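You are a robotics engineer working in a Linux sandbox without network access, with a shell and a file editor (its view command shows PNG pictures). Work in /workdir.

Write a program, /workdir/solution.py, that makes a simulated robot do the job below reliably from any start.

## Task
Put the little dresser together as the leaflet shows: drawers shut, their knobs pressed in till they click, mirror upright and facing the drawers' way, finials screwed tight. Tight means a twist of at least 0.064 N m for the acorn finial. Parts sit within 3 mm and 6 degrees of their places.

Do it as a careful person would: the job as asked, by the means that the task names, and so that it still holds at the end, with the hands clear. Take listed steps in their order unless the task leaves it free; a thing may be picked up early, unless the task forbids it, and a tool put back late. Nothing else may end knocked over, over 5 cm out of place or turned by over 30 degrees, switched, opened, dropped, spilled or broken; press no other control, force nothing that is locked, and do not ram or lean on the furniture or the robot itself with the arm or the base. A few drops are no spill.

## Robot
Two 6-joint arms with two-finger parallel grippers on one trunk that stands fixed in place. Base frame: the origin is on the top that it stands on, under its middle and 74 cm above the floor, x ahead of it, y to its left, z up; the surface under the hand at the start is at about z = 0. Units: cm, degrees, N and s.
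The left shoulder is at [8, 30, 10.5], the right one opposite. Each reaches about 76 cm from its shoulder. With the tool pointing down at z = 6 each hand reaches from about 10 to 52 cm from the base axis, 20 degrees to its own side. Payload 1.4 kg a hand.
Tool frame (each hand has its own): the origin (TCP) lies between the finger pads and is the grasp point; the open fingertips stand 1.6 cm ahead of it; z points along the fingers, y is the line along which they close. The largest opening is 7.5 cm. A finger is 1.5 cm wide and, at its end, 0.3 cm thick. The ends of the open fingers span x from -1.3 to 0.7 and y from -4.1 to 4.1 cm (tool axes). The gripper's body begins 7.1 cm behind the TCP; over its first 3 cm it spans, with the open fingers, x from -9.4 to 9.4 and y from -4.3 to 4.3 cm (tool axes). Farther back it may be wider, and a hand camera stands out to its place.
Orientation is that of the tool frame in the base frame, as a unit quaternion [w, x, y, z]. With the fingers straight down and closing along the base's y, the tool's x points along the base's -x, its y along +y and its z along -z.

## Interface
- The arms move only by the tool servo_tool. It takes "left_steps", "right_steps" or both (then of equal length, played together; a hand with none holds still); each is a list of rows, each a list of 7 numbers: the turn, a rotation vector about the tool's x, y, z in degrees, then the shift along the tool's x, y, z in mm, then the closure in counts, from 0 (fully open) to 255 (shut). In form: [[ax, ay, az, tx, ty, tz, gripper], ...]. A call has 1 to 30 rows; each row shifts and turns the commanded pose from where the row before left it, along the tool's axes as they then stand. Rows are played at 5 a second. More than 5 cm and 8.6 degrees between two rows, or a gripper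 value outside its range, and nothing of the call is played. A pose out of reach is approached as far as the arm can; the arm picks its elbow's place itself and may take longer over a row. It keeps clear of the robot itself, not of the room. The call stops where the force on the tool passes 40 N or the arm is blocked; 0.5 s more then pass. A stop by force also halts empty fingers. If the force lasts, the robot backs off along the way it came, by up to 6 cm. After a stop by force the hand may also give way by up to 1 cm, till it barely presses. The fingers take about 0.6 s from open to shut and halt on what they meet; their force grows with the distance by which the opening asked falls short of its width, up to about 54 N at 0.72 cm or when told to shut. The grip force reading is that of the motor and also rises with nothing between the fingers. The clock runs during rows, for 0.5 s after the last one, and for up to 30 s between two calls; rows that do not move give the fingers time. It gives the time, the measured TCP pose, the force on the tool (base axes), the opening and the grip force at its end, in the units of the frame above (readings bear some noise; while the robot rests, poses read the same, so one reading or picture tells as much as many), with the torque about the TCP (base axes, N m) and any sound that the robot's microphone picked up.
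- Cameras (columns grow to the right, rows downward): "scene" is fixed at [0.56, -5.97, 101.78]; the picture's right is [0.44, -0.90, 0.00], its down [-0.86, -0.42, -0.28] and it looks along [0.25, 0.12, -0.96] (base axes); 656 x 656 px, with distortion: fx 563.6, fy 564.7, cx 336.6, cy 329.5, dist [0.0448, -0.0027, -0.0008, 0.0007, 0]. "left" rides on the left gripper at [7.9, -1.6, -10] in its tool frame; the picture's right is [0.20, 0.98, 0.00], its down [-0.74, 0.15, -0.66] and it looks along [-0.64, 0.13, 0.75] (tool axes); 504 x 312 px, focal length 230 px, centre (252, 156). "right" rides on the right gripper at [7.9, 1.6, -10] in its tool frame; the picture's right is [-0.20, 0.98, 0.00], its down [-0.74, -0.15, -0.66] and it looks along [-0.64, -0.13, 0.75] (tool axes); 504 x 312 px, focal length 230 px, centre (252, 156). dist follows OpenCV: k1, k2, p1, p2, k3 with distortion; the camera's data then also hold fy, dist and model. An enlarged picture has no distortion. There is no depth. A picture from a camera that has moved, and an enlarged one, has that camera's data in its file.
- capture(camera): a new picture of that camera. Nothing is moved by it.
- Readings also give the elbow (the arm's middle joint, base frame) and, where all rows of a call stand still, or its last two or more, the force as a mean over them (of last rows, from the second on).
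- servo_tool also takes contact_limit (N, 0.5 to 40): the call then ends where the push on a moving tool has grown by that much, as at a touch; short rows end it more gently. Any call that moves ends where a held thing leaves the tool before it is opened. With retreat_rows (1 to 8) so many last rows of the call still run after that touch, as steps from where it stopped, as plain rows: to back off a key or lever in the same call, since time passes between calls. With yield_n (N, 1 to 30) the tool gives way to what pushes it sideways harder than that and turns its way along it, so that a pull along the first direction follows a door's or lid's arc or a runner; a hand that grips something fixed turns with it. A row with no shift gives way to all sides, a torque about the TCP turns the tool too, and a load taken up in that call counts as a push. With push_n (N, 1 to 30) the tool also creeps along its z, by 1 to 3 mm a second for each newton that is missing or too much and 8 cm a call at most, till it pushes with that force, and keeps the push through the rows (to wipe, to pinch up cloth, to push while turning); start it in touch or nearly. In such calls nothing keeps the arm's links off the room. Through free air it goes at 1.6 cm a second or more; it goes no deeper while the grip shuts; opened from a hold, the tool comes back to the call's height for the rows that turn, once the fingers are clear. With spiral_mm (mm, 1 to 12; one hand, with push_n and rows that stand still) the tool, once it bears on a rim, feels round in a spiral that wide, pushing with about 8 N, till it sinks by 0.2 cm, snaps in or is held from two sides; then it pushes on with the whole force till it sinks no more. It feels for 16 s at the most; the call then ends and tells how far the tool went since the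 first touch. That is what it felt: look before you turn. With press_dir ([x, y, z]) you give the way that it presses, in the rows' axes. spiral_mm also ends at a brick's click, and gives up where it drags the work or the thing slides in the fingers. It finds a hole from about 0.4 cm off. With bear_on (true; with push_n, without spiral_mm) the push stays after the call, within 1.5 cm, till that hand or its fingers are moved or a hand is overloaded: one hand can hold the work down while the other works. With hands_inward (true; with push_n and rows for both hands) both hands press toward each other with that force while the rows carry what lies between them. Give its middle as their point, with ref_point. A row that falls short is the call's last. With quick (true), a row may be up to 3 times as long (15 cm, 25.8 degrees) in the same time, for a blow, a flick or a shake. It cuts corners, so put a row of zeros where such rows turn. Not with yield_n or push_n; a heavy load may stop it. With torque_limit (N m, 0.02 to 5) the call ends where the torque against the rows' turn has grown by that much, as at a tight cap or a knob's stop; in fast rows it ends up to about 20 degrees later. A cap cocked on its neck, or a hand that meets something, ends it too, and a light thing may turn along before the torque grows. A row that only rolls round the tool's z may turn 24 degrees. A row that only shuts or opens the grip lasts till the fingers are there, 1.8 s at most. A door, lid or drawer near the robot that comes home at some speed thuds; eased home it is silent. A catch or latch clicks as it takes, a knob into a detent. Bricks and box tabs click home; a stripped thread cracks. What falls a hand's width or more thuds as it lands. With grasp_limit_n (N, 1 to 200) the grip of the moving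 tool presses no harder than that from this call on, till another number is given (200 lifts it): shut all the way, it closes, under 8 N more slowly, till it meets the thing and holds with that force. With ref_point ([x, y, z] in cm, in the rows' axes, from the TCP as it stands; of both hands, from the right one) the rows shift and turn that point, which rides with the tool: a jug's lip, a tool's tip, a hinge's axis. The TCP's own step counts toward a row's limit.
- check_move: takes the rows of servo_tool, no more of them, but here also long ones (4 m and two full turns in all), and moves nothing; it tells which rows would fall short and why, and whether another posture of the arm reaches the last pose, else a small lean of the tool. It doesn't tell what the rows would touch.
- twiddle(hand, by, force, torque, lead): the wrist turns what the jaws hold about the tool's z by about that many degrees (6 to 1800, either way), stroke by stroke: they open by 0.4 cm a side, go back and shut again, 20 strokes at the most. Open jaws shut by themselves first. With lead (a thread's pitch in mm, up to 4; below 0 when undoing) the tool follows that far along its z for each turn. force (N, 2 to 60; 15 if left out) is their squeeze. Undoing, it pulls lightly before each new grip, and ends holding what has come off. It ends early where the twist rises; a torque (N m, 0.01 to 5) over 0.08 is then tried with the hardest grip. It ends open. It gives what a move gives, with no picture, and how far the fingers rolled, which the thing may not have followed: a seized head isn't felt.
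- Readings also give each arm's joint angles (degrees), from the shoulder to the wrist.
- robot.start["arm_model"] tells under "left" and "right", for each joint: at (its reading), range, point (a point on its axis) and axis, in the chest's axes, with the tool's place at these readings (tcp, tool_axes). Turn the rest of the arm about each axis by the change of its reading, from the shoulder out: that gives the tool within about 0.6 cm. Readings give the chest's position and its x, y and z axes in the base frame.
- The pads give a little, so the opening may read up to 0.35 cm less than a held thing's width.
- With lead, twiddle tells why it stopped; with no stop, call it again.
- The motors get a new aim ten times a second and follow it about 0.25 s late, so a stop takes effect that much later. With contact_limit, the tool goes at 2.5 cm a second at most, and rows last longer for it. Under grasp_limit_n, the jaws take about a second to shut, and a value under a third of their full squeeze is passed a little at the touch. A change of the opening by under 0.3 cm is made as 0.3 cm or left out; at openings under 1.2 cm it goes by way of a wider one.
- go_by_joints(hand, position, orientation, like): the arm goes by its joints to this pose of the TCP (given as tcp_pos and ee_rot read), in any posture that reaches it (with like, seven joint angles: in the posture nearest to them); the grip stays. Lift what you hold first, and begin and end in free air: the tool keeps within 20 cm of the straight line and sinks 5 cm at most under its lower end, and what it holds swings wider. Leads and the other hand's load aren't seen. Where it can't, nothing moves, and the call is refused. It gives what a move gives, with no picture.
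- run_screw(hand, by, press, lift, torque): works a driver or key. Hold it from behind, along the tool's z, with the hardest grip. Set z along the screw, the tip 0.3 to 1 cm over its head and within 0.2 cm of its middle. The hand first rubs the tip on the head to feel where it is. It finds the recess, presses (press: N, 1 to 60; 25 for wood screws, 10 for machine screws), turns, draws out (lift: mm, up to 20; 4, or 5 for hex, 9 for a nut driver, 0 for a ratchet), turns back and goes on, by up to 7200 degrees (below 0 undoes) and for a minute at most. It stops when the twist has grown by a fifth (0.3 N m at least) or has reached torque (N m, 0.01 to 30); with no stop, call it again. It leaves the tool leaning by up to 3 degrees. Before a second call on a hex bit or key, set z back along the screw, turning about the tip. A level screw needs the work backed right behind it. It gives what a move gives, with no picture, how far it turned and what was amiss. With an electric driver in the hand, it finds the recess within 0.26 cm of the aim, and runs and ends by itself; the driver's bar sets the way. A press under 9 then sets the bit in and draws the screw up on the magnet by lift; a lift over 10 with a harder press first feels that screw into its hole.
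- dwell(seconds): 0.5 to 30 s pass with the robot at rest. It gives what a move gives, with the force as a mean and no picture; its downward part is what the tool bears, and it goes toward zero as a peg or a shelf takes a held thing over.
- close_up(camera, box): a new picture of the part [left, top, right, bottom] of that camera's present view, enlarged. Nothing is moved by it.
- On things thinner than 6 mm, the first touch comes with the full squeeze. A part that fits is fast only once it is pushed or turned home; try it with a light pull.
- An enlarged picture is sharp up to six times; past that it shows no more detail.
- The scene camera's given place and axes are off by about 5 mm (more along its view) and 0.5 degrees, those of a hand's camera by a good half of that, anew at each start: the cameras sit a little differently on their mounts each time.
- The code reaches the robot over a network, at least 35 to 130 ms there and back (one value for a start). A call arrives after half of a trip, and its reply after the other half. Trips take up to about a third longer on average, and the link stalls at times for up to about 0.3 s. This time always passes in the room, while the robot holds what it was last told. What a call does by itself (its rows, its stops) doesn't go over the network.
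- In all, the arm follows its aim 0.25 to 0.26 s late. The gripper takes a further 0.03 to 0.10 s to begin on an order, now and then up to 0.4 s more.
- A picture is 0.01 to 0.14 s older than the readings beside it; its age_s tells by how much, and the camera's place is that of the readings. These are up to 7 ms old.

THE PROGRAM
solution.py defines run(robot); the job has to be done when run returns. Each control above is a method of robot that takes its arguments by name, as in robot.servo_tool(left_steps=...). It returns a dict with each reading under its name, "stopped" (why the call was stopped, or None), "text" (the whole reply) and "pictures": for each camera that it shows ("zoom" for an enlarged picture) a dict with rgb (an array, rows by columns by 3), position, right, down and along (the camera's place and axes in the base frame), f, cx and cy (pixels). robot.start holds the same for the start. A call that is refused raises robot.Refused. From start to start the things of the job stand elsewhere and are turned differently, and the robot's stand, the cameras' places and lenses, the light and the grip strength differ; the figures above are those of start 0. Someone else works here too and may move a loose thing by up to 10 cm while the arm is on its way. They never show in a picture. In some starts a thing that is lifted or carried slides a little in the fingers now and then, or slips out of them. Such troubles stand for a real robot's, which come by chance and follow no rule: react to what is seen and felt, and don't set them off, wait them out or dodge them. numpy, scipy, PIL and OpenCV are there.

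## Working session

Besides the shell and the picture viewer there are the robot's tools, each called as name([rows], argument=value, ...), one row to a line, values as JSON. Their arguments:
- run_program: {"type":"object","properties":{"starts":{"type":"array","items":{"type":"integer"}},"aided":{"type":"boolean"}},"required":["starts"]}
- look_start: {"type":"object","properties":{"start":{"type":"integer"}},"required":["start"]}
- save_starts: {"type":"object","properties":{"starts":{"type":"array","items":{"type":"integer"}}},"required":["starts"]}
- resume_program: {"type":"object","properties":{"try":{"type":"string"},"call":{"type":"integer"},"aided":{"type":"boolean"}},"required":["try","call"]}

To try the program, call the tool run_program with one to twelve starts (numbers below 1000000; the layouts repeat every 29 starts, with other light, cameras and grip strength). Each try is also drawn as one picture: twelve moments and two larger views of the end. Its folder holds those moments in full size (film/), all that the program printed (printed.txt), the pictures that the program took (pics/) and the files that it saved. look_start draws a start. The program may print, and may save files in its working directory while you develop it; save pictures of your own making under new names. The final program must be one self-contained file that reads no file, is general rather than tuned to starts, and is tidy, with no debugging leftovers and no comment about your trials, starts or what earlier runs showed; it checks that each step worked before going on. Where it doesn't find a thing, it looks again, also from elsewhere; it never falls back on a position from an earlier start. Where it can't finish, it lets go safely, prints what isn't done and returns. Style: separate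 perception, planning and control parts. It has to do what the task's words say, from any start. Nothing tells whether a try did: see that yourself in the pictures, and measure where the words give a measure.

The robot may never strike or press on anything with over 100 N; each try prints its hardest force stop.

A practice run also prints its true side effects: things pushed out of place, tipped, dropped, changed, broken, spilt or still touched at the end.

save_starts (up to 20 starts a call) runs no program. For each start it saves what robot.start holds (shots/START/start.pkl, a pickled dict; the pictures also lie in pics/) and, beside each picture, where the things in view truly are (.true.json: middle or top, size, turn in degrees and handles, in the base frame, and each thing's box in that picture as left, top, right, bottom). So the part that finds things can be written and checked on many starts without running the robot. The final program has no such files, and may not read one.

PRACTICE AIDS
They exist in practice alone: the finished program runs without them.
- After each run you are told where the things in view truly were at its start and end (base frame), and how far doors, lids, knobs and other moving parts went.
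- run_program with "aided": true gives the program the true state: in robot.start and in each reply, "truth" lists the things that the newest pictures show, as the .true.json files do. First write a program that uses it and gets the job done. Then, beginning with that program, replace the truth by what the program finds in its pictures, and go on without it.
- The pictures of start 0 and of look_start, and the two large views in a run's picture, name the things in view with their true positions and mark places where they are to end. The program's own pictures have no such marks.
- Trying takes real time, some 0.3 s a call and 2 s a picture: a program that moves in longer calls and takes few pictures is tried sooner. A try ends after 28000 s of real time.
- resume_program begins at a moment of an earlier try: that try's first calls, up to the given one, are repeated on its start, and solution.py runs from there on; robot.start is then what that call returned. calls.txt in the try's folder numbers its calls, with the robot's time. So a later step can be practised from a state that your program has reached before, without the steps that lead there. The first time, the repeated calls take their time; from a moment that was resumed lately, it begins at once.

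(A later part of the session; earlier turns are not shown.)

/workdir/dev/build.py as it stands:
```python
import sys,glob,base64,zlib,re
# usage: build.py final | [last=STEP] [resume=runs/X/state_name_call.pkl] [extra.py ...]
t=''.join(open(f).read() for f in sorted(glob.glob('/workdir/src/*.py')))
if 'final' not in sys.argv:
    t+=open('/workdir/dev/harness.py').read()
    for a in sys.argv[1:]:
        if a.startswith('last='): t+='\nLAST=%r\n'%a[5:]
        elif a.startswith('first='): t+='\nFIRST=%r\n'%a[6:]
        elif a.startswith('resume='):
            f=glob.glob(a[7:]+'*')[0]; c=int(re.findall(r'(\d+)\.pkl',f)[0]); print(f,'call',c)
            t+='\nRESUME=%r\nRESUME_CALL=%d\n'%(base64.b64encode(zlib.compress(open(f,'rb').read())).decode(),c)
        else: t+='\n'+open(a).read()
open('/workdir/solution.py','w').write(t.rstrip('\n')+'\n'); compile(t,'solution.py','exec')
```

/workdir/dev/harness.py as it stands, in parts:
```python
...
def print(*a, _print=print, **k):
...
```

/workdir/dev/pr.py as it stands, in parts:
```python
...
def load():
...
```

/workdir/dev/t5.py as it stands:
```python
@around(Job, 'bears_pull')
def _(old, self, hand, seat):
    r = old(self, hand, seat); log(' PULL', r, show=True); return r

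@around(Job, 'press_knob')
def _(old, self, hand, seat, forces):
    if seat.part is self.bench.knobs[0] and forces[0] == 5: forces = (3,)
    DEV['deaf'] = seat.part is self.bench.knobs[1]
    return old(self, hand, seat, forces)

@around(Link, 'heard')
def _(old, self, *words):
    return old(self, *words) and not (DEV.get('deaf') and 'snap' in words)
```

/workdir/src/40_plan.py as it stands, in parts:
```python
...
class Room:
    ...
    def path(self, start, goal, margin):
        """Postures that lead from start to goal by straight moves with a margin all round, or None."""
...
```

```bash
cd /workdir; cp solution.py /tmp/sol054.py; mkdir -p dev/src_054; cp src/* dev/src_054/; python3 dev/build.py dev/t5.py; diff solution.py /tmp/sol054.py && echo "identical to run 054"; cat dev/harness.py; ls -la --time-style=full-iso dev | sort -k6,7 | tail -15; ls shots/43 shots/43/pics shots/111/pics
```

```text
identical to run 054


# ---------------------------------------------------------------- development harness
import json, sys, pickle, io, base64, time, traceback, zlib
np.set_printoptions(precision=2, suppress=True, linewidth=200)
KINDS = {k.name: k for k in (BOARD, CHEST, DRAWER, KNOB, RAIL, POST, MIRROR, FINIAL)}
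DEV = dict(calls=0, pics=0, t=0.0, n=0, log=open('log.txt', 'w') if 'OFFLINE' not in globals() else None, cpu=time.process_time())
CLASSES = {c.__name__: c for c in list(globals().values()) if isinstance(c, type) and c.__module__ == Job.__module__}

def log(*a, show=False):
    s = '[%d %.0fs] ' % (DEV['calls'], DEV['t']) + ' '.join(str(x) for x in a)
    if DEV['log']: DEV['log'].write(s + '\n'); DEV['log'].flush()
    if show or DEV.get('verbose'): print(s)

def dumps(obj, job):
    ids = {id(job.link.robot): ('robot',), id(job.bench.start): ('start',)}
    for n, k in KINDS.items(): ids[id(k)] = ('kind', n); ids[id(k.shape)] = ('shape', n)
    for n, c in CLASSES.items(): ids[id(c)] = ('class', n)
    for h in job.link.hands: ids[id(h.node.shape)] = ('fingers', h.gap)
    class P(pickle.Pickler):
        def persistent_id(self, o): return ids.get(id(o))
    f = io.BytesIO(); P(f).dump(obj); return f.getvalue()

def loads(data, robot, start):
    class U(pickle.Unpickler):
        def persistent_load(self, p):
            return {'robot': lambda: robot, 'start': lambda: start, 'kind': lambda: KINDS[p[1]], 'shape': lambda: KINDS[p[1]].shape,
                    'class': lambda: CLASSES[p[1]], 'fingers': lambda: finger_shape(p[1])}[p[0]]()
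    return U(io.BytesIO(data)).load()

View.__getstate__ = lambda self: {k: v for k, v in self.__dict__.items() if k not in ('rgb', 'looks')}
View.__copy__ = lambda self: (lambda v: (v.__dict__.update(self.__dict__), v)[1])(View.__new__(View))
def around(cls, name):
    def deco(f):
        old = getattr(cls, name); setattr(cls, name, lambda self, *a, **k: f(old, self, *a, **k))
    return deco

@around(View, '__init__')
def _(old, self, picture, *a, **k):
    old(self, picture, *a, **k); self.meta = {k: v for k, v in picture.items() if k != 'rgb'}

@around(Link, 'call')
def _(old, self, name, **k):
    r = old(self, name, **k); DEV['calls'] += 1; DEV['t'] = r.get('t', DEV['t'])
    if name in ('capture', 'close_up'):
        DEV['pics'] += 1; key = k['camera'] if name == 'capture' else 'zoom'
        r['pictures'][key]['file'] = '%03d_%s' % (DEV['calls'], key)
        cv2.imwrite('p%s.png' % r['pictures'][key]['file'], np.ascontiguousarray(r['pictures'][key]['rgb'][..., ::-1]), [cv2.IMWRITE_PNG_COMPRESSION, 1])
    else:
        DEV['reply'] = r
        extra = [l for l in str(r.get('text', '')).split('\n') if not l.startswith(('left_', 'right_', 't:', 'chest '))]
        extra = [l for l in extra if l.strip() and 'joints allow a turn' not in l and 'stops so far' not in l]
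        if extra or r.get('stopped'): log('REPLY', extra, r.get('stopped'), [a for a in r if not a.startswith(('left', 'right', 'chest')) and a not in ('t', 'text', 'stopped', 'pictures')])
    if r.get('truth'):
        if DEV['log']:
            with open('truth.txt', 'a') as f: f.write(json.dumps([DEV['calls'], DEV['t'], [[t['name'], t['centre'], t.get('yaw'), t.get('tilt')] for t in r['truth']]]) + '\n')
        DEV['truth'] = r['truth']; now = [(t['centre'], t['tilt']) for t in r['truth'] if 'arched' in t['name']]
        if now and now != DEV.get('mirror') and now[0][0][2] > 18.3 and now[0][0][2] < 19: log('TRUE mirror', now)
        DEV['mirror'] = now or DEV.get('mirror')
    return r

@around(Bench, 'measure')
def _(old, self, views, subjects=(), *a):
    job = DEV['job']
    if DEV['log'] and DEV.get('dump', True):
        DEV['n'] += 1; open('m%04d.pkl' % DEV['calls'], 'wb').write(dumps((job, views, list(subjects)), job))
    before = [n.pose for n in list(subjects) + [h.node for h in self.link.hands]]; t = time.process_time()
    r = old(self, views, subjects, *a); fit = self.last_fit
    log('  measure', len(views), ' '.join('%s ev %.2f/%d mv %.2f/%.1f' % (p.name, *fit.evidence(p), *distance(b, p.pose)) + ('' if p in r else ' ABSENT') for p, b in zip(subjects, before)),
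        'hands', ' '.join('%.2f/%.1f' % distance(b, h.pose) for b, h in zip(before[-2:], self.link.hands)), 'cpu %.1f' % (time.process_time() - t))
    return r

@around(Hand, 'aims')
def _(old, self, postures):
    slack = self.kinematics.slack(np.atleast_2d(postures))
    if slack.min() < 2.5: log('  near limit', self.side, np.atleast_2d(postures)[slack.argmin()].round(1))
    return old(self, postures)

@around(Hand, 'aim_anew')
def _(old, self, command):
    b = self.push
    try: old(self, command)
    finally: log('  AIM ANEW', self.side, b, '->', self.push)

@around(Hand, 'glide')
def _(old, self, *tools, **k):
    q = self.posture; old(self, *tools, **k); goal = self.kinematics.solve(tools[-1])
    log('  glide', self.side, 'want', goal - q, 'left', goal - self.posture, 'err', tools[-1][:3, 3] - self.pose[:3, 3])

@around(Hand, 'press')
def _(old, self, tool, force, point, *a, **k):
    local = apply(inverse(self.pose), point); old(self, tool, force, point, *a, **k)
    log('  press', self.side, force.round(1), a, 'moved', apply(self.pose, local) - point, 'turned', np.degrees(rotvec(self.pose @ inverse(tool))).round(1))

@around(Hand, 'set_gap')
def _(old, self, gap, force=None):
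    old(self, gap, force); log('  gap', self.side, gap, force, '->', self.gap, DEV['reply'].get(self.side + '_grasp_force'))

@around(Worker, 'travel')
def _(old, self, hand, goal, *a, **k):
    t = time.process_time(); old(self, hand, goal, *a, **k)
    log(' travel', hand.side, 'to', hand.pose[:3, 3], 'q', goal.round(0), 'left', goal - hand.posture, 'cpu %.1f' % (time.process_time() - t))

@around(Worker, 'take')
def _(old, self, part, choice, *a, **k):
    tool = choice.start @ choice.grip.tool
    log('take', part.name, choice.hand.side, 'z', tool[:3, 2], 'x', tool[:3, 0], 'depth', apply(inverse(choice.grip.tool), choice.grip.point)[2].round(2), 'score %.2f' % choice.score)
    return old(self, part, choice, *a, **k)

@around(Worker, 'check')
def _(old, self, seat, *a, **k):
    try: return old(self, seat, *a, **k)
    finally: log(' check', seat.part.name, 'in %.2f tip %.2f' % (seat.depth - seat.short(), seat.depth - seat.short(seat.tip)), 'aside', seat.base.pose[:3, :3].T @ seat.aside(), 'turn', np.degrees(difference(seat.pose(), seat.part.pose)[3:]).round(1))

def run(robot):
    if globals().get('RESUME'):
        job, first, DEV['t'], start = loads(zlib.decompress(base64.b64decode(RESUME)), robot, None)
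        job.bench.start = {k: dict(v, rgb=np.zeros(v['shape'], np.uint8)) for k, v in start.items()}
        DEV['calls'] = RESUME_CALL
    else:
        job, first = Job(robot), 0
    DEV['job'] = job
    job.__dict__.setdefault('dropped', []); job.__dict__.setdefault('shutting', {}); job.__dict__.setdefault('seat', None); job.__dict__.setdefault('clicked', [])
    job.planner.__dict__.setdefault('failures', [])
    if globals().get('FIRST'): first = [n.replace(' ', '') for n, _ in job.steps()].index(FIRST)
    start = {k: dict({a: b for a, b in v.items() if a != 'rgb'}, shape=v['rgb'].shape) for k, v in job.bench.start.items()}
    for k, v in job.bench.start.items(): v['file'] = '000_' + k
    wall = time.time()
    for index, (name, step) in list(enumerate(job.steps()))[first:]:
        if DEV['log']: open('state_%s_%d.pkl' % (name.replace(' ', ''), DEV['calls']), 'wb').write(dumps((job, index, DEV['t'], start), job))
        log('==', name)
        try: job.attempt(name, step) if hasattr(job, 'attempt') else step()
        except Exception as e:
            log('FAILED', name, repr(e), show=True); log(traceback.format_exc(), show=not isinstance(e, Trouble)); break
        if name.replace(' ', '') == globals().get('LAST'):
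            if DEV['log']: open('state_end_%d.pkl' % DEV['calls'], 'wb').write(dumps((job, index + 1, DEV['t'], start), job))
            break
    log('end pics', DEV['pics'], 'cpu %.0f' % (time.process_time() - DEV['cpu']), 'wall %.0f' % (time.time() - wall), show=True)

@around(Bench, 'orient')
def _(old, self, part, views):
    b = part.pose; r = old(self, part, views); log(' orient', part.name, '%.2f' % r, part.middle, part.pose[:3, 2], 'was', b[:3, 2]); return r

@around(Bench, 'find')
def _(old, self, part, views, *a, **k):
    t = time.process_time(); r = old(self, part, views, *a, **k); log(' find', part.name, r, '%.2f' % self.last_score, part.middle, 'cpu %.1f' % (time.process_time() - t)); return r

def print(*a, _print=print, **k):
    s = ' '.join(str(x) for x in a)
    if sys.exc_info()[1] is not None and not s.startswith('['):
        tb = traceback.extract_tb(sys.exc_info()[2])
        log('TROUBLE', s, '<', ' '.join(f.name for f in tb if f.name not in ('_', '<lambda>', 'attempt')))
        if not isinstance(sys.exc_info()[1], Trouble): log(traceback.format_exc())
        s = '[%d] %s' % (DEV['calls'], s[:110])
    _print(s, **k)

@around(Bench, 'missing')
def _(old, self, parts):
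    shares, ev = [], Fit.evidence
    def spy(fit, node=None, *a):
        r = ev(fit, node, *a)
        if len(fit.free) == 1 and fit.free[0] in parts and node is None: shares.append('%s %.2f/%d' % (fit.free[0].name[:3], *r))
        return r
    Fit.evidence = spy; t = time.process_time()
    try: r = old(self, parts)
    finally: Fit.evidence = ev
    log(' review', ' '.join(shares), 'MISSING' if r else '', [p.name for p in r], 'cpu %.1f' % (time.process_time() - t)); return r

@around(Worker, 'stroke')
def _(old, self, hand, finial, swing, squeeze):
    r = old(self, hand, finial, swing, squeeze); log(' stroke', len(swing), squeeze, r and round(r, 3), 'short %.2f' % (finial.local[2, 3] - 14.45)); return r

@around(Job, 'mirror_lean')
def _(old, self):
    r = old(self); log(' lean %.1f' % r, [(t['centre'], t['tilt']) for t in DEV.get('truth') or [] if 'arched' in t['name']]); return r
-rw-r--r--  1 agent agent    1153 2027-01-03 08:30:12.831805559 +0000 x4.py
-rw-r--r--  1 agent agent     482 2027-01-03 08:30:55.355590271 +0000 t5.py
-rw-r--r--  1 agent agent     392 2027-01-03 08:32:35.319593925 +0000 y7.py
-rw-r--r--  1 agent agent    4238 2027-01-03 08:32:35.323416556 +0000 mock.py
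-rw-r--r--  1 agent agent     191 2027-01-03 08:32:35.323593925 +0000 y8.py
drwxr-xr-x  2 agent agent    4096 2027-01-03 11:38:46.008850506 +0000 src_old
drwxr-xr-x  2 agent agent    4096 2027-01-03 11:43:07.080860048 +0000 src_046
drwxr-xr-x  2 agent agent    4096 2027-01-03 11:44:38.960863406 +0000 src_048
drwxr-xr-x  2 agent agent    4096 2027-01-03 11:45:31.636865331 +0000 src_050
drwxr-xr-x  8 agent agent    4096 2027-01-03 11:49:08.580873260 +0000 ..
drwxr-xr-x  2 agent agent    4096 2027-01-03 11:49:11.668873373 +0000 src_051
drwxr-xr-x  2 agent agent    4096 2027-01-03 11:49:11.668873373 +0000 src_052
drwxr-xr-x  2 agent agent    4096 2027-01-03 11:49:11.668873373 +0000 src_053
drwxr-xr-x 10 agent agent    4096 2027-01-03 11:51:16.727146157 +0000 .
drwxr-xr-x  2 agent agent    4096 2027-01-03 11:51:16.733288107 +0000 src_054
shots/111/pics:
000_left.json
000_left.png
000_left.true.json
000_right.json
000_right.png
000_right.true.json
000_scene.json
000_scene.png
000_scene.true.json

shots/43:
pics
start.pkl

shots/43/pics:
000_left.json
000_left.png
000_left.true.json
000_right.json
000_right.png
000_right.true.json
000_scene.json
000_scene.png
000_scene.true.json
```

```bash
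cd /workdir; cat src/40_plan.py
```

```text
# ======================================================================================================
# Planning: kinematics, clearances and paths
# ======================================================================================================

DOWN = pose(axes=np.diag([-1.0, 1.0, -1.0]))
JOINTS = [0, 1, 3, 4, 5, 6]
SQUARE = np.array([0.0, 0.0, 90.0, 90.0, 90.0, 0.0])
JOINT_AXES = np.array([EZ, EY, EY, EY, EX, EZ])
STIFFNESS = np.radians([80.0, 80.0, 80.0, 10.0, 10.0, 10.0])
ELBOW_RANGE = (-68.0, 75.0)
OPEN, PAD_GIVE = 7.5, 0.35
MAST = np.array([((-9, -5.5, 0), (5.3, 5.5, 12)), ((-30, -3, 12), (0.5, 3, 90))], float)
FEET = np.array([((1, y - 10, 0), (9, y + 10, 6.5)) for y in (-30, 30)], float)
FINGERTIP = np.array([-0.1, 0.0, 1.7])


def tool_at(position, heading, tilt=0.0):
    """Tool pose with the fingers down, then raised by tilt toward heading. The camera is on the other side."""
    return pose(position) @ turn(EZ, heading) @ turn(EY, -tilt) @ DOWN


class Kinematics:
    """One arm. Joint angles are counted from the square posture, about the axes JOINT_AXES.

    Stops bound what is commanded. Limits bound what is planned; they keep the elbow from stretching out or folding up."""

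    def __init__(self, model, chest):
        at, points, axes = (np.array(model[key], float)[JOINTS] for key in ('at', 'point', 'axis'))
        motion, self.points, self.signs = np.eye(4), np.zeros((6, 3)), np.zeros(6)
        for i in range(6):
            self.points[i] = apply(motion, points[i]) + chest
            self.signs[i] = np.sign(motion[:3, :3] @ axes[i] @ JOINT_AXES[i])
            motion = motion @ turn_about(points[i], axes[i], SQUARE[i] - at[i])
        self.points[:, 1] = self.points[0, 1]
        self.points[4, 0] = self.points[5, 0] = self.points[3, 0]
        self.tool = pose(apply(motion, model['tcp']) + chest) @ DOWN
        self.tool[1, 3] = self.points[0, 1]
        self.stops = np.sort((np.array(model['range'], float)[JOINTS] - SQUARE[:, None]) * self.signs[:, None], 1)
        self.limits = self.stops.copy()
        self.limits[2], self.stops[2] = ELBOW_RANGE, np.add(ELBOW_RANGE, (-5, 1))

    def from_readings(self, angles):
        return (np.array(angles, float)[JOINTS] - SQUARE) * self.signs

    def links(self, joints):
        """For postures (n by 6), the motion of each link from the square posture (n by 6 by 4 by 4)."""
        joints = np.radians(np.atleast_2d(joints))
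        steps = np.tile(np.eye(4), (len(joints), 6, 1, 1))
        for i, axis in enumerate(JOINT_AXES.argmax(1)):
            a, b = (axis + 1) % 3, (axis + 2) % 3
            steps[:, i, a, a] = steps[:, i, b, b] = np.cos(joints[:, i])
            steps[:, i, b, a], steps[:, i, a, b] = np.sin(joints[:, i]), -np.sin(joints[:, i])
            steps[:, i, :3, 3] = self.points[i] - steps[:, i, :3, :3] @ self.points[i]
            if i:
                steps[:, i] = steps[:, i - 1] @ steps[:, i]
        return steps

    def forward(self, joints):
        tools = self.links(joints)[:, 5] @ self.tool
        return tools if np.ndim(joints) > 1 else tools[0]

    def jacobian(self, joints):
        """Shift (cm) and turn (radians) of the tool, in base axes, for each degree of each joint."""
        links = self.links(joints)[0]
        axes = np.einsum('iab,ib->ia', links[:, :3, :3], JOINT_AXES)
        points = np.einsum('iab,ib->ia', links[:, :3, :3], self.points) + links[:, :3, 3]
        return np.radians(np.c_[np.cross(axes, (links[5] @ self.tool)[:3, 3] - points), axes].T)

    def bending(self, joints, force, point=np.zeros(3)):
        """The lead of each joint that makes a point of the tool press with a force (N, base axes), for n postures."""
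        links = self.links(joints)
        axes = np.einsum('niab,ib->nia', links[..., :3, :3], JOINT_AXES)
        points = np.einsum('niab,ib->nia', links[..., :3, :3], self.points) + links[..., :3, 3]
        levers = (links[:, 5] @ self.tool @ pose(point))[:, None, :3, 3] - points
        return np.cross(axes, levers) @ force / 100 / STIFFNESS

    def solve(self, tools):
        """The posture for each tool pose, whatever the joint limits; NaN where it is too far."""
        base, shoulder, elbow, pitch, wrist = self.points[:5]
        motion = np.asarray(tools) @ inverse(self.tool)
        centre = motion[..., :3, :3] @ wrist + motion[..., :3, 3] - base
        azimuth = np.arctan2(centre[..., 1], centre[..., 0])
        cos, sin = np.cos(azimuth)[..., None], np.sin(azimuth)[..., None]
        row_x = cos * motion[..., 0, :3] + sin * motion[..., 1, :3]
        row_y = cos * motion[..., 1, :3] - sin * motion[..., 0, :3]
        slope = np.arctan2(row_x[..., 2], motion[..., 2, 2])
        drop = pitch[2] - wrist[2]
        out = np.hypot(centre[..., 0], centre[..., 1]) + drop * np.sin(slope) - (shoulder - base)[0]
        up = centre[..., 2] + drop * np.cos(slope) - (shoulder - base)[2]
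        upper, fore = norm(elbow - shoulder), norm(pitch - elbow)
        bend = (out ** 2 + up ** 2 - upper ** 2 - fore ** 2) / (2 * upper * fore)
        bend = np.arccos(np.where(np.abs(bend) < 1, bend, np.nan))
        lean = np.arctan2(out, up) - np.arctan2(fore * np.sin(bend), upper + fore * np.cos(bend))
        bend = bend - np.arctan2((pitch - elbow)[0], (pitch - elbow)[2])
        return wrap(np.degrees(np.stack([azimuth, lean, bend, slope - lean - bend, -np.arcsin(np.clip(row_y[..., 2], -1, 1)),
                                         np.arctan2(row_y[..., 0], row_y[..., 1])], -1)))

    def nearest(self, tools, offset=0.0):
        """Postures within the joint limits for some tool poses. Where need be, the tool leans to keep its place."""
        tools = np.array(tools)
        for _ in range(4):
            wanted = self.solve(tools)
            joints = np.clip(wanted, self.limits[:, 0] + offset + 1.5, self.limits[:, 1] + offset - 1.5)
            if not (np.abs(joints - wanted) > 0.1).any():
                break
            tools[:, :3, :3] = self.forward(joints)[:, :3, :3]
        return joints

    def slack(self, joints):
        """Degrees left to the nearest joint limit, or till the wrist comes over the arm's base; below zero if impossible."""
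        upper, fore, drop = np.diff(self.points[1:5], axis=0)
        slopes = np.radians(np.cumsum(joints[..., 1:4], -1))
        out = self.points[1, 0] - self.points[0, 0] + sum(link[0] * np.cos(slopes[..., i]) + link[2] * np.sin(slopes[..., i])
                                                          for i, link in enumerate((upper, fore, drop)))
        room = np.minimum(np.minimum(joints - self.limits[:, 0], self.limits[:, 1] - joints).min(-1), 3 * (out - 4))
        return np.where(np.isnan(room), -99.0, room)


def beads(start, end, count, radius):
    return np.c_[np.linspace(start, end, count), np.full(count, radius)]


def finger_beads(gap):
    """Spheres that fill both fingers, in the tool's frame."""
    rows = []
    for z, back, count, thick in ((1.45, -0.7, 4, 0.32), (0.9, -1.25, 4, 0.42), (0.3, -1.85, 5, 0.52), (-0.4, -2.5, 5, 0.64),
                                  (-1.2, -3.2, 5, 0.85), (-2.1, -4.1, 5, 1.2), (-3.2, -5.3, 5, 1.7), (-4.7, -8.2, 6, 2.3)):
        for side in (-1, 1):
            y = side * (gap + thick) / 2
            rows.append(beads((0.65 - thick / 2, y, z), (back + thick / 3, y, z), count, thick / 2))
    return np.vstack(rows)


def gripper_beads(gap, camera_y):
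    """Spheres that fill the gripper's body and its camera, in the tool's frame."""
    width = max(3.1, gap / 2 + 1.4)
    return np.vstack([beads((-0.5, y, -6.6), (-8.3, y, -6.6), 5, 1.45) for y in np.linspace(-width, width, 5)]
                     + [beads((-4.4, 0, -10), (-4.4, 0, -13), 2, 3.6), beads((-8.4, 0, -9.5), (-8.4, 0, -9.5), 1, 2.2),
                        beads((0, 0.3 * camera_y, -11.5), (6.5, camera_y, -11.2), 5, 1.1),
                        beads((8.7, 1.1 * camera_y, -10.9), (8.7, 1.1 * camera_y, -10.9), 1, 2.1)])


def moved_beads(frames, spheres):
    """Spheres (m by 4) carried by frames (n by 4 by 4), as n by m by 4."""
    result = np.empty((len(frames), len(spheres), 4))
    result[..., :3] = spheres[:, :3] @ frames[:, :3, :3].transpose(0, 2, 1) + frames[:, None, :3, 3]
    result[..., 3] = spheres[:, 3]
    return result


def bead_gaps(a, b):
    """Least gap between two sets of spheres, for each of n postures."""
    squares = np.sum(a[..., :3] ** 2, -1)[..., :, None] + np.sum(b[..., :3] ** 2, -1)[..., None, :]
    apart = np.sqrt(np.maximum(squares - 2 * a[..., :3] @ np.swapaxes(b[..., :3], -1, -2), 0))
    return ((apart - b[..., None, :, 3]).min(-1) - a[..., 3]).min(-1)


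def box_gaps(spheres, obstacles, horizon=2.5):
    """Least gap between spheres (n by m by 4) and the obstacles, each a pose with boxes (k by low, high by 3)."""
    centres, radii = np.ascontiguousarray(spheres[..., :3].reshape(-1, 3).T), spheres[..., 3].ravel()
    gaps, reach = np.full(len(radii), horizon), radii + horizon
    for frame, boxes in obstacles:
        local = frame[:3, :3].T @ centres - (frame[:3, 3] @ frame[:3, :3])[:, None]
        low, high = boxes[:, 0].T[..., None], boxes[:, 1].T[..., None]
        near = np.flatnonzero(np.maximum(low.min(1) - local, local - high.max(1)).max(0) < reach)
        if len(near):
            beyond = np.maximum(low - local[:, None, near], local[:, None, near] - high)
            apart = np.sqrt(np.sum(np.maximum(beyond, 0) ** 2, 0)) + np.minimum(beyond.max(0), 0)
            gaps[near] = np.minimum(gaps[near], apart.min(0) - radii[near])
    return gaps.reshape(spheres.shape[:2]).min(1, initial=horizon)


class Body:
    """The room that one arm takes up. The robot, in keeping clear of itself, takes each link to be thicker by some growth."""

    def __init__(self, kinematics, camera_y):
        self.kinematics, self.camera_y = kinematics, camera_y
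        base, shoulder, elbow, pitch, wrist = kinematics.points[:5]
        self.parts = [(0, np.vstack([beads(base - 4 * EZ, base - EZ, 2, 3.9), beads(shoulder - 2 * EY, shoulder + 2 * EY, 2, 3.9)]), 0.0),
                      (1, beads(shoulder + 5 * EZ, elbow - 4 * EZ, 6, 3.7), 0.0),
                      (2, np.vstack([beads(elbow, elbow, 1, 5.2), beads(elbow + (2.3, -3.4, 5.4), elbow + (2.3, 3.4, 5.4), 3, 5.0)]), 0.2),
                      (2, beads(elbow + (8, 0, 6), pitch, 6, 3.8), 0.6),
                      (3, np.vstack([beads(wrist + 4.5 * EX, wrist + 7.3 * EX, 2, 3.8), beads(wrist, pitch + (4, 0, -2), 2, 3.8)]), -0.4)]
        self.growth = np.vstack([np.tile((0, 0, 0, growth), (len(spheres), 1)) for _, spheres, growth in self.parts])

    def spheres(self, joints, gap):
        """Spheres of the arm, of the gripper's body and of the fingers, and the tool's poses."""
        links = self.kinematics.links(joints)
        tools = links[:, 5] @ self.kinematics.tool
        arm = np.concatenate([moved_beads(links[:, link], spheres) for link, spheres, _ in self.parts], 1)
        return arm, moved_beads(tools, gripper_beads(gap, self.camera_y)), moved_beads(tools, finger_beads(gap)), tools

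    def guarded(self, readings, gap):
        """The spheres that the robot guards at some readings; those of the hand come last."""
        arm, gripper, fingers, _ = self.spheres(readings, gap)
        return np.concatenate([arm + self.growth, gripper, fingers[:, ::2]], 1)


class Room:
    """What one arm has to keep clear of, for a given opening and load.

    The robot guards itself by its readings, which lie offsets from the truth; guarded are the spheres that it sees.
    It also minds the commanded posture, which is another one where the fingertips are to press with a force."""

    def __init__(self, body, obstacles, others, gap, load, touchable, offsets, guarded):
        self.body, self.obstacles, self.others, self.gap, self.load = body, obstacles, others, gap, load
        self.touchable, self.offsets, self.guarded, self.force = touchable, offsets, guarded, None

    def reserve(self, spheres, guarded):
        """Leaves more room to the other arm, for what it is about to do."""
        self.others, self.guarded = np.vstack([self.others, spheres]), np.vstack([self.guarded, guarded])

    def clearance(self, joints):
        """Least gap for each posture. The arm and the gripper's body are asked for more than fingers and load."""
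        joints = np.atleast_2d(joints)
        readings = joints - self.offsets.at(self.body.kinematics.forward(joints))
        slack = self.body.kinematics.slack(readings)
        result = np.minimum(slack, -1.0)
        valid = slack >= 0
        if valid.any():
            arm, gripper, fingers, tools = self.body.spheres(joints[valid], self.gap)
            if self.load is not None:
                fingers = np.concatenate([fingers, moved_beads(tools, self.load)], 1)
            hand, bulk = np.concatenate([gripper, fingers[:, ::3]], 1), np.concatenate([arm[:, 4:], gripper], 1)
            result[valid] = np.min([box_gaps(bulk, self.obstacles + self.touchable) - 0.3, box_gaps(fingers, self.obstacles),
                                    bead_gaps(hand, arm[:, :10]) + 0.3,
                                    bead_gaps(np.concatenate([arm, hand], 1), self.others) - 0.3], 0)
            valid &= result > 0
        if valid.any():
            read = readings[valid]
            result[valid] = np.minimum(result[valid], self._guard(read))
            if self.force is not None:
                result[valid] = np.minimum(result[valid], self._guard(read + self.body.kinematics.bending(read, self.force, FINGERTIP)))
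        return result

    def _guard(self, readings):
        """The clearance that is left before the robot cuts a move short for its own sake."""
        spheres = self.body.guarded(readings, self.gap)
        hand = spheres[:, len(self.body.growth):]
        own = np.minimum(bead_gaps(hand, spheres[:, :10]), box_gaps(hand, [(np.eye(4), FEET)]))
        return np.min([1.7 * (bead_gaps(spheres, self.guarded) - 0.6), 1.5 * (box_gaps(spheres, [(np.eye(4), MAST)]) + 0.4),
                       3 * (own - 1.0)], 0)

    def roughly(self, joints):
        """A quick upper limit to the clearance, from the far corners of the gripper alone."""
        corners = np.array([(0, 0, 1.3, 0.3), (8.7, self.body.camera_y, -10.9, 2.0), (-8.3, 0, -6.6, 1.4), (-4.4, 0, -19, 3.5)])
        spheres = moved_beads(self.body.kinematics.forward(joints), corners)
        return np.minimum(box_gaps(spheres, self.obstacles), bead_gaps(spheres, self.others[::2]))

    def between(self, a, b, step=1.2):
        """Postures on the straight way through joint space, about a step (cm) apart."""
        count = int(np.abs(b - a) @ [0.8, 0.8, 0.6, 0.5, 0.35, 0.2] / step / 1.4) + 2
        return np.linspace(a, b, count)

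    def passable(self, a, b, margin):
        postures = self.between(a, b)
        return all(len(part) == 0 or self.clearance(part).min() >= margin for part in (postures[3::6], postures))

    def path(self, start, goal, margin):
        """Postures that lead from start to goal by straight moves with a margin all round, or None."""
        lines = []
        for end in (start, goal):
            way_out = self.way_out(end, margin)
            if way_out is None:
                return None
            lines.append([end] + list(self._line(end, np.linspace(0, 1, int(norm(way_out) + 1.99))[1:, None] * way_out)))
        middle = self._search(lines[0][-1], lines[1][-1], margin - 0.05)
        return None if middle is None else lines[0][:-1] + middle + lines[1][-2::-1]

    def _line(self, joints, shifts):
        kinematics = self.body.kinematics
        tools = np.tile(kinematics.forward(joints), (len(shifts), 1, 1))
        tools[:, :3, 3] += shifts
        return kinematics.nearest(tools, self.offsets.at(tools))

    def way_out(self, joints, margin, least=0.0, sideways=True):
        """A short straight shift of the tool from a tight place to one with the margin, or None."""
        here = self.clearance(joints)[0]
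        if here >= margin and not least:
            return np.zeros(3)
        back = -self.body.kinematics.forward(joints)[:3, 2]
        directions = [back, EZ, unit(back + EZ)] + [unit(EZ * up + flat(0, 0, 0, a)[:3, 0]) for up in (1, 0) for a in range(0, 360, 45)]
        lengths, best = np.arange(0.5, 9, 0.5), (np.inf, None)
        for index, direction in enumerate(directions):
            if index == 3 and (best[0] < 8 or not sideways):
                break
            gaps = self.clearance(self._line(joints, lengths[:, None] * direction))
            free = (gaps >= margin) & (lengths >= least) & np.logical_and.accumulate(gaps > -90)
            if free.any():
                end = int(np.argmax(free))
                cost = np.sum(np.maximum(margin - gaps[:end], 0)) + 30 * max(0, min(here, 0.5) - gaps[:end + 1].min())
                if cost < best[0]:
                    best = cost, direction * lengths[end]
        return best[1]

    def retreat(self, joints, least):
        """The shift that draws the fingers off a thing, backward or upward."""
        backs = (self.way_out(joints, margin, least, False) for margin in (1.6, 0.8, 0.1))
        return next((back for back in backs if back is not None), -4 * self.body.kinematics.forward(joints)[:3, 2])

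    def _search(self, start, goal, margin):
        if self.passable(start, goal, margin):
            return [start, goal]
        detours = [[self._line(end, [rise * EZ])[0] for end in (start, goal)] for rise in (4, 8, 12, 17)]
        detours += [[end + share * np.array([0, -14, -12, -10, 0, 0]) for end in (start, goal)] for share in (0.5, 1.0)]
        for first, second in detours + list(itertools.product(*zip(*detours[1::2]))):
            way = [start, first, second, goal]
            if self.clearance([first, second]).min() >= margin and all(self.passable(a, b, margin) for a, b in zip(way, way[1:])):
                return self._shortened(way, margin)
        random = np.random.default_rng(0)
        low = np.minimum(start, goal) - [25, 30, 30, 35, 25, 30]
        high = np.maximum(start, goal) + [25, 15, 15, 10, 25, 30]
        trees = [[[start]], [[goal]]]
        for count in range(300):
            grown, other = trees[count % 2], trees[1 - count % 2]
            aim = random.uniform(low, high)
            branch = min(grown, key=lambda way: norm(way[-1] - aim))
            postures = self.between(branch[-1], aim)[1:]
            blocked = np.flatnonzero(self.clearance(postures) < margin + 0.1)
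            reached = blocked[0] - 2 if len(blocked) else len(postures) - 1
            if reached < 0:
                continue
            grown.append(branch + [postures[reached]])
            partner = min(other, key=lambda way: norm(way[-1] - postures[reached]))
            if self.passable(postures[reached], partner[-1], margin):
                way = grown[-1] + partner[::-1]
                return self._shortened(way[::-1] if count % 2 else way, margin)
        return None

    def _shortened(self, way, margin):
        result, index = [way[0]], 0
        while index < len(way) - 1:
            index = next(k for k in range(len(way) - 1, index, -1) if k == index + 1 or self.passable(way[index], way[k], margin))
            result.append(way[index])
        return result


def paced(kinematics, way, pace):
    """Postures, one for each row, along a way through joint space; they slow down at its corners and its ends."""
    steps = np.diff(way, axis=0)
    ways = unit(steps)
    corners = [0] + [i + 1 for i in range(len(steps) - 1) if ways[i] @ ways[i + 1] < 0.85] + [len(steps)]
    rows = []
    for first, last in zip(corners, corners[1:]):
        dense = np.vstack([way[first]] + [np.linspace(way[i], way[i + 1], 4)[1:] for i in range(first, last)])
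        tools = kinematics.forward(dense)
        cosines = (np.einsum('nab,nab->n', tools[1:, :3, :3], tools[:-1, :3, :3]) - 1) / 2
        lengths = np.max([np.linalg.norm(np.diff(tools[:, :3, 3], axis=0), axis=1) / 3.2,
                          np.degrees(np.arccos(np.clip(cosines, -1, 1))) / 6.0, np.abs(np.diff(dense, axis=0)).max(1) / 6.0], 0)
        total = np.r_[0, np.cumsum(lengths + 1e-9)]
        times = np.linspace(0, 1, int(total[-1] / pace) + 3)[1:]
        marks = total[-1] * (0.3 * times + 0.7 * times ** 2 * (3 - 2 * times))
        rows += list(np.column_stack([np.interp(marks, total, column) for column in dense.T]))
    return np.array(rows)
```

```bash
cd /workdir; for d in runs/0[0-4]*; do rm -f $d/p[0-9]*.png $d/m[0-9]*.pkl $d/state_*.pkl; done; du -sh runs shots dev; python3 - <<'E'
import json,glob,os
for s in sorted(int(os.path.basename(d)) for d in glob.glob('shots/*')):
    f='shots/%d/pics/000_scene.true.json'%s
    if not os.path.exists(f): print(s,'none'); continue
    t=json.load(open(f)); t=t if isinstance(t,list) else t.get('things',t)
    print(s, s%29, [(x['centre'],x.get('tilt')) for x in t if 'finial' in x['name']])
E
cat dev/mock.py dev/mk.sh dev/y1.py dev/x3.py
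```

```text
3.2G	runs
155M	shots
4.7M	dev
0 0 [([16.5, -26.1, 1.8], 90), ([29.7, -29.8, 1.8], 90)]
1 1 [([15.8, -25.8, 1.8], 90), ([24.4, -21.4, 1.8], 90)]
2 2 [([17.0, -25.3, 1.8], 90), ([30.5, -20.1, 1.8], 90)]
3 3 [([23.6, -29.0, 1.8], 90), ([20.6, -37.9, 1.2], 90)]
4 4 [([16.3, -20.8, 1.8], 90), ([19.2, -34.2, 1.2], 90)]
5 5 [([17.8, -29.3, 1.3], 98), ([30.7, -37.2, 1.3], 97)]
6 6 [([13.6, -23.3, 1.2], 90), ([27.0, -32.9, 1.2], 90)]
7 7 [([12.6, -18.4, 1.2], 90), ([28.7, -33.7, 1.2], 90)]
8 8 [([11.9, -18.6, 1.2], 90), ([27.2, -30.8, 1.7], 58)]
9 9 [([21.8, -23.7, 1.8], 90), ([31.4, -8.1, 1.8], 90)]
10 10 [([20.3, -30.8, 2.3], 0), ([24.4, -39.0, 1.2], 90)]
11 11 [([21.8, -22.6, 1.8], 90), ([35.1, -37.5, 1.2], 90)]
12 12 [([14.3, -27.8, 1.7], 57), ([23.5, -24.2, 1.8], 90)]
13 13 [([13.7, -21.2, 1.2], 90), ([23.9, -32.9, 1.2], 90)]
14 14 [([11.7, -28.8, 1.2], 90), ([30.8, -7.2, 1.8], 90)]
15 15 [([18.2, -24.1, 1.8], 90), ([29.8, -33.1, 1.2], 90)]
16 16 [([15.1, -27.5, 1.7], 58)]
17 17 [([12.6, -21.1, 1.2], 90), ([29.4, -13.1, 1.8], 90)]
18 18 [([20.9, -23.2, 1.8], 90), ([23.5, -32.5, 1.2], 90)]
19 19 [([19.4, -31.0, 1.8], 90), ([31.6, -15.5, 1.8], 90)]
20 20 [([21.3, -24.3, 1.8], 90), ([33.1, -26.0, 1.8], 90)]
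21 21 [([15.5, -21.6, 1.8], 90), ([23.1, -34.9, 1.2], 90)]
22 22 [([15.6, -32.1, 1.2], 90), ([36.0, -41.1, 1.2], 90)]
23 23 [([11.2, -18.8, 1.2], 90), ([22.4, -25.7, 1.8], 90)]
24 24 [([-4.2, -31.3, 1.2], 90), ([26.4, -38.0, 1.2], 90)]
25 25 [([16.1, -26.5, 1.2], 90), ([29.3, -36.8, 1.2], 77)]
26 26 [([25.7, -27.3, 1.8], 90)]
27 27 [([15.2, -20.2, 1.8], 90), ([28.0, -33.3, 1.8], 90)]
28 28 [([10.2, -18.1, 1.2], 90), ([25.0, -15.0, 1.8], 90)]
29 0 [([16.5, -26.1, 1.8], 90), ([29.7, -29.8, 1.8], 90)]
30 1 [([15.8, -25.8, 1.8], 90), ([24.4, -21.4, 1.8], 90)]
31 2 [([17.0, -25.3, 1.8], 90), ([30.5, -20.1, 1.8], 90)]
32 3 [([23.6, -29.0, 1.8], 90), ([20.6, -37.9, 1.2], 90)]
33 4 [([16.3, -20.8, 1.8], 90), ([19.2, -34.2, 1.2], 90)]
34 5 [([17.8, -29.3, 1.3], 98), ([30.7, -37.2, 1.3], 97)]
35 6 [([13.6, -23.3, 1.2], 90), ([27.0, -32.9, 1.2], 90)]
36 7 [([28.7, -33.7, 1.2], 90)]
37 8 [([11.9, -18.6, 1.2], 90), ([27.2, -30.8, 1.7], 58)]
38 9 [([21.8, -23.7, 1.8], 90), ([31.4, -8.1, 1.8], 90)]
39 10 [([20.3, -30.8, 2.3], 0), ([24.4, -39.0, 1.2], 90)]
40 11 [([21.8, -22.6, 1.8], 90), ([35.1, -37.5, 1.2], 90)]
41 12 [([14.3, -27.8, 1.7], 57), ([23.5, -24.2, 1.8], 90)]
42 13 [([13.7, -21.2, 1.2], 90), ([23.9, -32.9, 1.2], 90)]
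43 14 [([11.7, -28.8, 1.2], 90), ([30.8, -7.2, 1.8], 90)]
51 22 [([15.6, -32.1, 1.2], 90), ([36.0, -41.1, 1.2], 90)]
53 24 [([-4.2, -31.3, 1.2], 90), ([26.4, -38.0, 1.2], 90)]
80 22 [([15.6, -32.1, 1.2], 90), ([36.0, -41.1, 1.2], 90)]
82 24 [([-4.2, -31.3, 1.2], 90), ([26.4, -38.0, 1.2], 90)]
100 none
101 none
102 none
103 none
104 none
105 none
106 none
107 none
108 none
109 none
111 24 [([-4.2, -31.3, 1.2], 90), ([26.4, -38.0, 1.2], 90)]
from lib import *
# belief is truth: checks planning only
class Mock:
    class Refused(Exception): pass
    def __init__(s,st): s.start=pickle.load(open(f'/workdir/shots/{st}/start.pkl','rb')); s.t=0
    def go_by_joints(s,**k): return {}
    def servo_tool(s,**k):
        r={'stopped':None}; job=DEV['job']; n=0
        for h in job.link.hands:
            rows=k.get(h.side+'_steps')
            if rows:
                n=len(rows); assert n<=30
                for row in rows:
                    assert norm(row[:3])<=8.6 and norm(row[3:6])<=50,row
                    s.cmd[h]=displaced(s.cmd[h],np.r_[np.array(row[3:6])/10,np.radians(row[:3])])
                q=h.kinematics.solve(s.cmd[h]); a=np.zeros(7); a[JOINTS]=q*h.kinematics.signs+SQUARE
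                r[h.side+'_joint angles']=a; g=7.5*(1-rows[-1][6]/255)
                r[h.side+'_finger_gap']=max(g,s.width.get(h,0)-0.1)
                if g>s.width.get(h,0)+0.3 and h.gap<g-0.3: s.width[h]=0
        s.t+=n*0.2+0.6; r['t']=s.t; r.update(left_force=0,right_force=0,text=''); r['heard']='snap'; return r
Hand.bending=lambda self,*a: np.zeros(6)
Leads.lead=lambda self,w: 0*self.values[:,1]*w
Worker.look=lambda self,hands,subjects,*a,**k: DEV.__setitem__('pics',DEV['pics']+len(hands)) or True
_take=Worker.take
def take(self,part,choice,*a,**k):
    R=self.link.robot; sg=Hand.set_gap
    def set_gap(h,gap,force=None):
        if gap==0: R.width[h]=choice.grip.width
        sg(h,gap,force)
    Hand.set_gap=set_gap
    try: return _take(self,part,choice,*a,**k)
    finally: Hand.set_gap=sg
Worker.take=take
_follow=Hand.follow
def follow(self,way,pace=1.0,free=True):
    P=DEV['job'].planner; room=P.room(self); B=P.bench
    room.obstacles=room.obstacles[:2]; g=room.clearance(paced(self.kinematics,np.vstack([self.posture,way]),1.0))
    if g.min()<0.4:
        import inspect; log('TIGHT',self.side,g.min().round(1),[f.function for f in inspect.stack()[1:9] if f.function not in ('_','<lambda>','glide','run','<module>')],show=True)
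    return _follow(self,way,pace,free)
Hand.follow=follow
def survey(self):
    B=self.bench; T=things(DEV['st']); R=self.link.robot
    R.cmd={h:h.command.copy() for h in self.link.hands}; R.width={}
    B.board.lay(truepose([t for t in T if 'board' in t['name']][0])); B.chest.lay(truepose([t for t in T if 'chest' in t['name']][0]))
    for part,(_,home,cm,dg) in zip(B.kit,KIT): part.ride(B.board,B.board.pose@home,(cm,dg))
    for f,t in zip(B.finials,[t for t in T if 'finial' in t['name']]): f.lay(truepose(t)); f.lay(B.resting(f))
Job.survey=survey
Mock.dwell=lambda s,**k: {'left_moment':[0,0,0.3*(DEV.get('sq',0)>10)],'right_moment':[0,0,0.3*(DEV.get('sq',0)>10)]}
Bench.missing=lambda self,parts: []
Bench.follow_load=lambda self,hand: 0.0
def inspect(self,part):
    if not any(self.watch(h,part.surroundings(1.5),toward=-2*EZ,blind=9.0) for h in self.free_hands(part.middle)): log('NOVIEW',part.name,show=True)
    return True
Worker.inspect=lambda self,part: (inspect(self,part), self.bench.lodge(part) if part.kind is KNOB and part.parent is None else 0)[0]
_stroke=Worker.stroke
def stroke(self,hand,finial,swing,sq):
    DEV['sq']=sq; R=self.link.robot; sg=Hand.set_gap
    if len(swing)<18 and finial.local[2,3]>14.9: log('SWING',len(swing),show=True)
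    def set_gap(h,gap,force=None):
        if gap==0: R.width[h]=2.4
        sg(h,gap,force)
    Hand.set_gap=set_gap
    try: return _stroke(self,hand,finial,swing,sq)
    finally: Hand.set_gap=sg; finial.local[2,3]=14.45
Worker.stroke=stroke
_move=Worker.move
def move(self,part,choice):
    if choice: log('MOVE',part.name,choice.hand.side,apply(inverse(self.bench.board.pose),[part.middle,choice.end[:3,3]])[:,:2].round().tolist(),show=True)
    _move(self,part,choice)
Worker.move=move
_up=Job.set_upright
def up(self):
    m=self.bench.mirror; m.local=m.local@turn_about(MIRROR_PINS,EX,-9); _up(self)
Job.set_upright=up

_x=0
if __name__=='__main__':
    DEV['verbose']='-v' in sys.argv
    for a in sys.argv[1:]:
        if a.endswith('.py'): exec(open(a).read())
    for st in [int(a) for a in sys.argv[1:] if a.isdigit()] or range(20):
        DEV.update(st=st,calls=0,pics=0,t=0,cpu=time.process_time()); print('S%d'%st,end=' '); run(Mock(st))
#!/bin/bash
# mk.sh "extras" starts...
x=$1; shift; a=(); b=(); i=0; for s in "$@"; do if ((i++%2)); then b+=($s); else a+=($s); fi; done
cd /workdir/dev; (python3 mock.py $x ${a[@]} > /tmp/a.txt 2>&1 & python3 mock.py $x ${b[@]} > /tmp/b.txt 2>&1; wait)
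cat /tmp/a.txt /tmp/b.txt | sed 's/\[[0-9]* [0-9]*s\] TIGHT [a-z]* \(0.[0-3]\|-0.[0-2]\) .*//' | tr -d '\n' | sed 's/wall [0-9]*/\n/g; s/  */ /g; s/\[ /[/g; s/ \]/]/g' | tr -d "'" | cut -c1-${W:-700}
_sw=Planner.sweep
def sw(self,part):
    t=time.time(); r=_sw(self,part); log('SWEEP',part.middle,r and (r[0].side,r[1][:,:3,3].round(1).tolist(),r[0].reach(r[1]).round().tolist()),'%.1fs'%(time.time()-t),show=True); return r
Planner.sweep=sw
from lib import *
for a in sys.argv[1:]:
    run,call=a.split('@'); f=[x for x in sorted(glob.glob(f'/workdir/runs/{run}/m*.pkl')) if int(x[-8:-4])<=int(call)][-1]
    job,views,subjects=loads(open(f,'rb').read(),None,None); DEV['job']=job; B=job.bench; P=job.planner
    print(a,f[-9:],'board',B.board.pose[:3,3].round(1))
    for p in B.loose()[1:]: print('  ',p.name,p.parent and p.parent.name,p.middle.round(1),p.pose[:3,2].round(2),[len(P.takings(h,p,p.kind.grips+p.kind.rough_grips)) for h in job.link.hands])
```

```bash
cd /workdir; cat src/25_kit.py
```

```text
class Kind:
    """One sort of part.

    Holds are (point, closing axis, width, cost) in its frame; a turned part can be spun about its z to suit them.
    Rough holds are good only for moving it. Attitudes are the poses in which it may lie, with its middle over the origin of a level top."""

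    def __init__(self, name, shape, colour, holds=(), attitudes=(), turned=False, boxes=None, rough=(),
                 depths=(0.3, 0.7, 1.0, 1.25)):
        self.name, self.shape, self.colour, self.turned = name, shape, colour, turned
        self.boxes = shape.boxes if boxes is None else np.array(boxes, float)
        lattice = np.vstack([np.stack(np.meshgrid(*(np.linspace(a, b, int((b - a) / 1.5) + 2) for a, b in zip(*corners))),
                                      -1).reshape(-1, 3) for corners in self.boxes])
        if turned:
            lattice = shape.corners
        lattice = lattice[np.unique(np.round(lattice / 0.5), axis=0, return_index=True)[1]]
        self.beads = np.c_[lattice, np.zeros(len(lattice))]
        self.attitudes = [self.lying(attitude) for attitude in attitudes]
        self.head = np.array(holds[0][0], float) if turned else shape.middle
        self.grips, self.rough_grips = ([Grip(np.array(point, float), sign * unit(axis), angle, depth, width, cost)
                                         for point, axis, width, cost in some for sign in (1, -1)[:2 - (turned and not axis[2])]
                                         for angle in range(0, 360, step) for depth in depths]
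                                        for some, step in ((holds, 5), (rough, 10)))

    def headings(self, step):
        """Its attitudes, turned about the vertical in steps of some degrees."""
        return [turn(EZ, yaw) @ attitude for attitude in self.attitudes
                for yaw in ([0] if self.turned and abs(attitude[2, 2]) > 0.99 else range(0, 360, step))]

    def lying(self, attitude):
        middle = apply(attitude, self.shape.middle)
        return shift(-middle[0], -middle[1], -apply(attitude, np.vstack([self.beads[:, :3], self.shape.corners]))[:, 2].min()) @ attitude


class Grip:
    """A pose of the tool in a part's frame. The hold's point lies between the pads, by depth ahead of the TCP."""

    def __init__(self, point, axis, angle, depth, width, cost):
        self.point, self.axis, self.width, self.cost = point, axis, width, cost + 0.5 * depth
        ahead = unit(axis * axis[2] - EZ + 1e-6 * EX * axis[2])
        self.tool = pose(point, np.c_[np.cross(axis, ahead), axis, ahead]) @ turn(EY, angle) @ shift(0.3 - 0.3 * depth, 0, -depth)


UPRIGHT = np.eye(4)
BOARD = Kind('board', board_shape(), CORK)
CHEST = Kind('chest', chest_shape(), TEAL, [((x, 2.07, 8.35), axis, 2.96, 0) for x in (-8.8, 8.8) for axis in (EX, EY)],
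             [UPRIGHT], boxes=[*chest_shape().boxes, ((-10.5, -5.0, 0), (10.5, 5.0, 1.22))])
DRAWER = Kind('drawer', drawer_shape(), FELT, [((0, -0.25, 0.7), EY, 1.5, 0)], [turn(EX, -1.6)])
KNOB = Kind('knob', knob_shape(), BRASS, [((0, 0, -1.5), EY, 2.0, 0)], [turn(EX, 90)], turned=True, depths=(1.42,))
RAIL = Kind('rail', rail_shape(), CREAM, [((0, 0, 2.6), EY, 0.8, 0)], [UPRIGHT, turn(EX, 90)],
            rough=[((x, 0, 2.2), EY, 0.8, 0.3 * abs(x)) for x in (-5, -2.8, 2.8, 5)])
POST = Kind('post', post_shape(), TEAL, [((0, 0, 11.6), EY, 1.58, 0), ((0, 0, 13.6), EY, 1.58, 0.35), ((0, 0, 13.7), EX, 1.58, 0.5)],
            [turn(EX, 90), turn(EX, -90), turn(EY, -90)])
MIRROR = Kind('mirror', mirror_shape(), CREAM, [((x, 0, 13.6 - 0.05 * x * x), EY, 1.18, 0.15 * abs(x)) for x in (0, -1.5, 1.5, -2.5, 2.5, -3.5, 3.5)],
              [turn(EX, 90), turn(EX, -90)], boxes=mirror_boxes())
FINIAL = Kind('finial', finial_shape(), CREAM, [((0, 0, 2.0), EY, 2.4, 0)], [turn(EX, 90), turn(EX, 122), UPRIGHT], turned=True,
              rough=[((0, 0, 2.0), (0, 0.84, 0.54), 2.55, 1.0), ((0, 0, 1.7), EZ, 3.4, 1.5)])

BOARD_TOP, CHEST_TOP, MIRROR_PINS = 0.6, 7.4, (0, -0.04, 7.78)

# How the kit is laid out in the holders of its board, with the play that each holder leaves (cm, degrees).
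KIT = [(DRAWER, shift(-20.5, y, 2.82) @ turn(EX, -1.6) @ shift(y=-4.3), (0.3, 0.3, 0.02), (0.2, 0.1, 1.5)) for y in (-7.1, 6.4)]
KIT += [(KNOB, shift(-31.5, y, 2.39) @ turn(EX, -90), (0.1, 0.02, 0.2), (1.0, 3.0, 0)) for y in (1.0, -7.0)]
KIT += [(RAIL, shift(23.5, -2.5, BOARD_TOP), (0.2, 0.08, 0.02), (3.0, 0.1, 0.7))]
KIT += [(POST, flat(x, -9.5, BOARD_TOP, yaw), (0.1, 0.1, 0.03), (4.0, 4.0, 3.0)) for x, yaw in ((17.5, 0), (24.5, 180))]
KIT += [(MIRROR, shift(23.5, 5.5, BOARD_TOP), (0.2, 0.08, 0.02), (2.0, 0.1, 0.7))]


class Seat:
    """Where a part belongs on another one.

    It goes in along an axis, first touches at the point mouth (both in its own frame) and then has depth to go.
    Once in by catch, it has surely found the opening. In place, it has some play (cm, degrees) about that point.
    It is offered with a lean (a rotation vector in degrees) and shifted by an offset. Where the half sizes of its end
    are given as corner, the lean makes a corner lead, which is set inside the opening by that offset."""

    def __init__(self, part, base, local, axis, mouth, depth, catch, play, lean=(0, 0, 0), offset=(0, 0, 0), corner=(0, 0, 0)):
        self.part, self.base, self.local, self.depth, self.catch, self.play = part, base, local, depth, catch, play
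        self.axis, self.mouth, self.lean, self.offset, self.corner = (np.array(v, float) for v in (axis, mouth, lean, offset, corner))
        self.cornered, self.until = self.corner.any(), 0.0

    @property
    def inward(self):
        """Signs that lead from the leading corner to the middle of the part's end."""
        return np.sign(np.cross(self.lean, self.axis)) if self.cornered else np.ones(3)

    @property
    def tip(self):
        return self.mouth - self.inward * self.corner

    def pose(self, short=0.0, offset=0.0, lean=0.0):
        """The part's pose when it still has so far to go, with shares of its offset and its lean."""
        leaning = self.lean * lean
        return (self.base.pose @ self.local @ pose(offset * self.inward * self.offset - short * self.axis)
                @ turn_about(self.tip, leaning, norm(leaning)))

    def stages(self, hover, until, before=0.0):
        """The part's poses as it comes, from so far before its line if at all, to hover short of the seat, and goes in."""
        coming = [pose(-before * self.base.pose[:3, 1]) @ self.pose(hover)] if before else []
        return coming + [self.pose(hover), self.pose(until)]

    def tool(self, *stage):
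        """The pose of the tool that holds the part at such a stage."""
        return self.pose(*stage) @ inverse(self.part.local)

    @property
    def way_in(self):
        return self.pose()[:3, :3] @ self.axis

    @property
    def entry(self):
        return apply(self.pose(self.depth), self.mouth)

    def landmarks(self, room=0.0):
        """Points round the part's leading end, just before it enters."""
        corners = self.part.shape.corners
        leading = corners[np.abs((corners - self.mouth) @ self.axis) < 0.3]
        leading = np.array(list(itertools.product(*zip(leading.min(0) - room, leading.max(0) + room))))
        return apply(self.pose(self.depth + 0.5), leading)

    def short(self, point=None):
        """How far the part, or a point of it, still has to go."""
        point = self.mouth if point is None else point
        return float((apply(self.pose(), point) - apply(self.part.pose, point)) @ self.way_in)

    @property
    def caught(self):
        """Whether the part is so far in that it has surely found its opening."""
        return self.short() < self.depth - self.catch and norm(self.aside()) < 0.5

    def aside(self):
        """How far the part's leading end lies beside its line, as a vector."""
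        return apply(self.part.pose, self.mouth) - apply(self.pose(self.short()), self.mouth)
```

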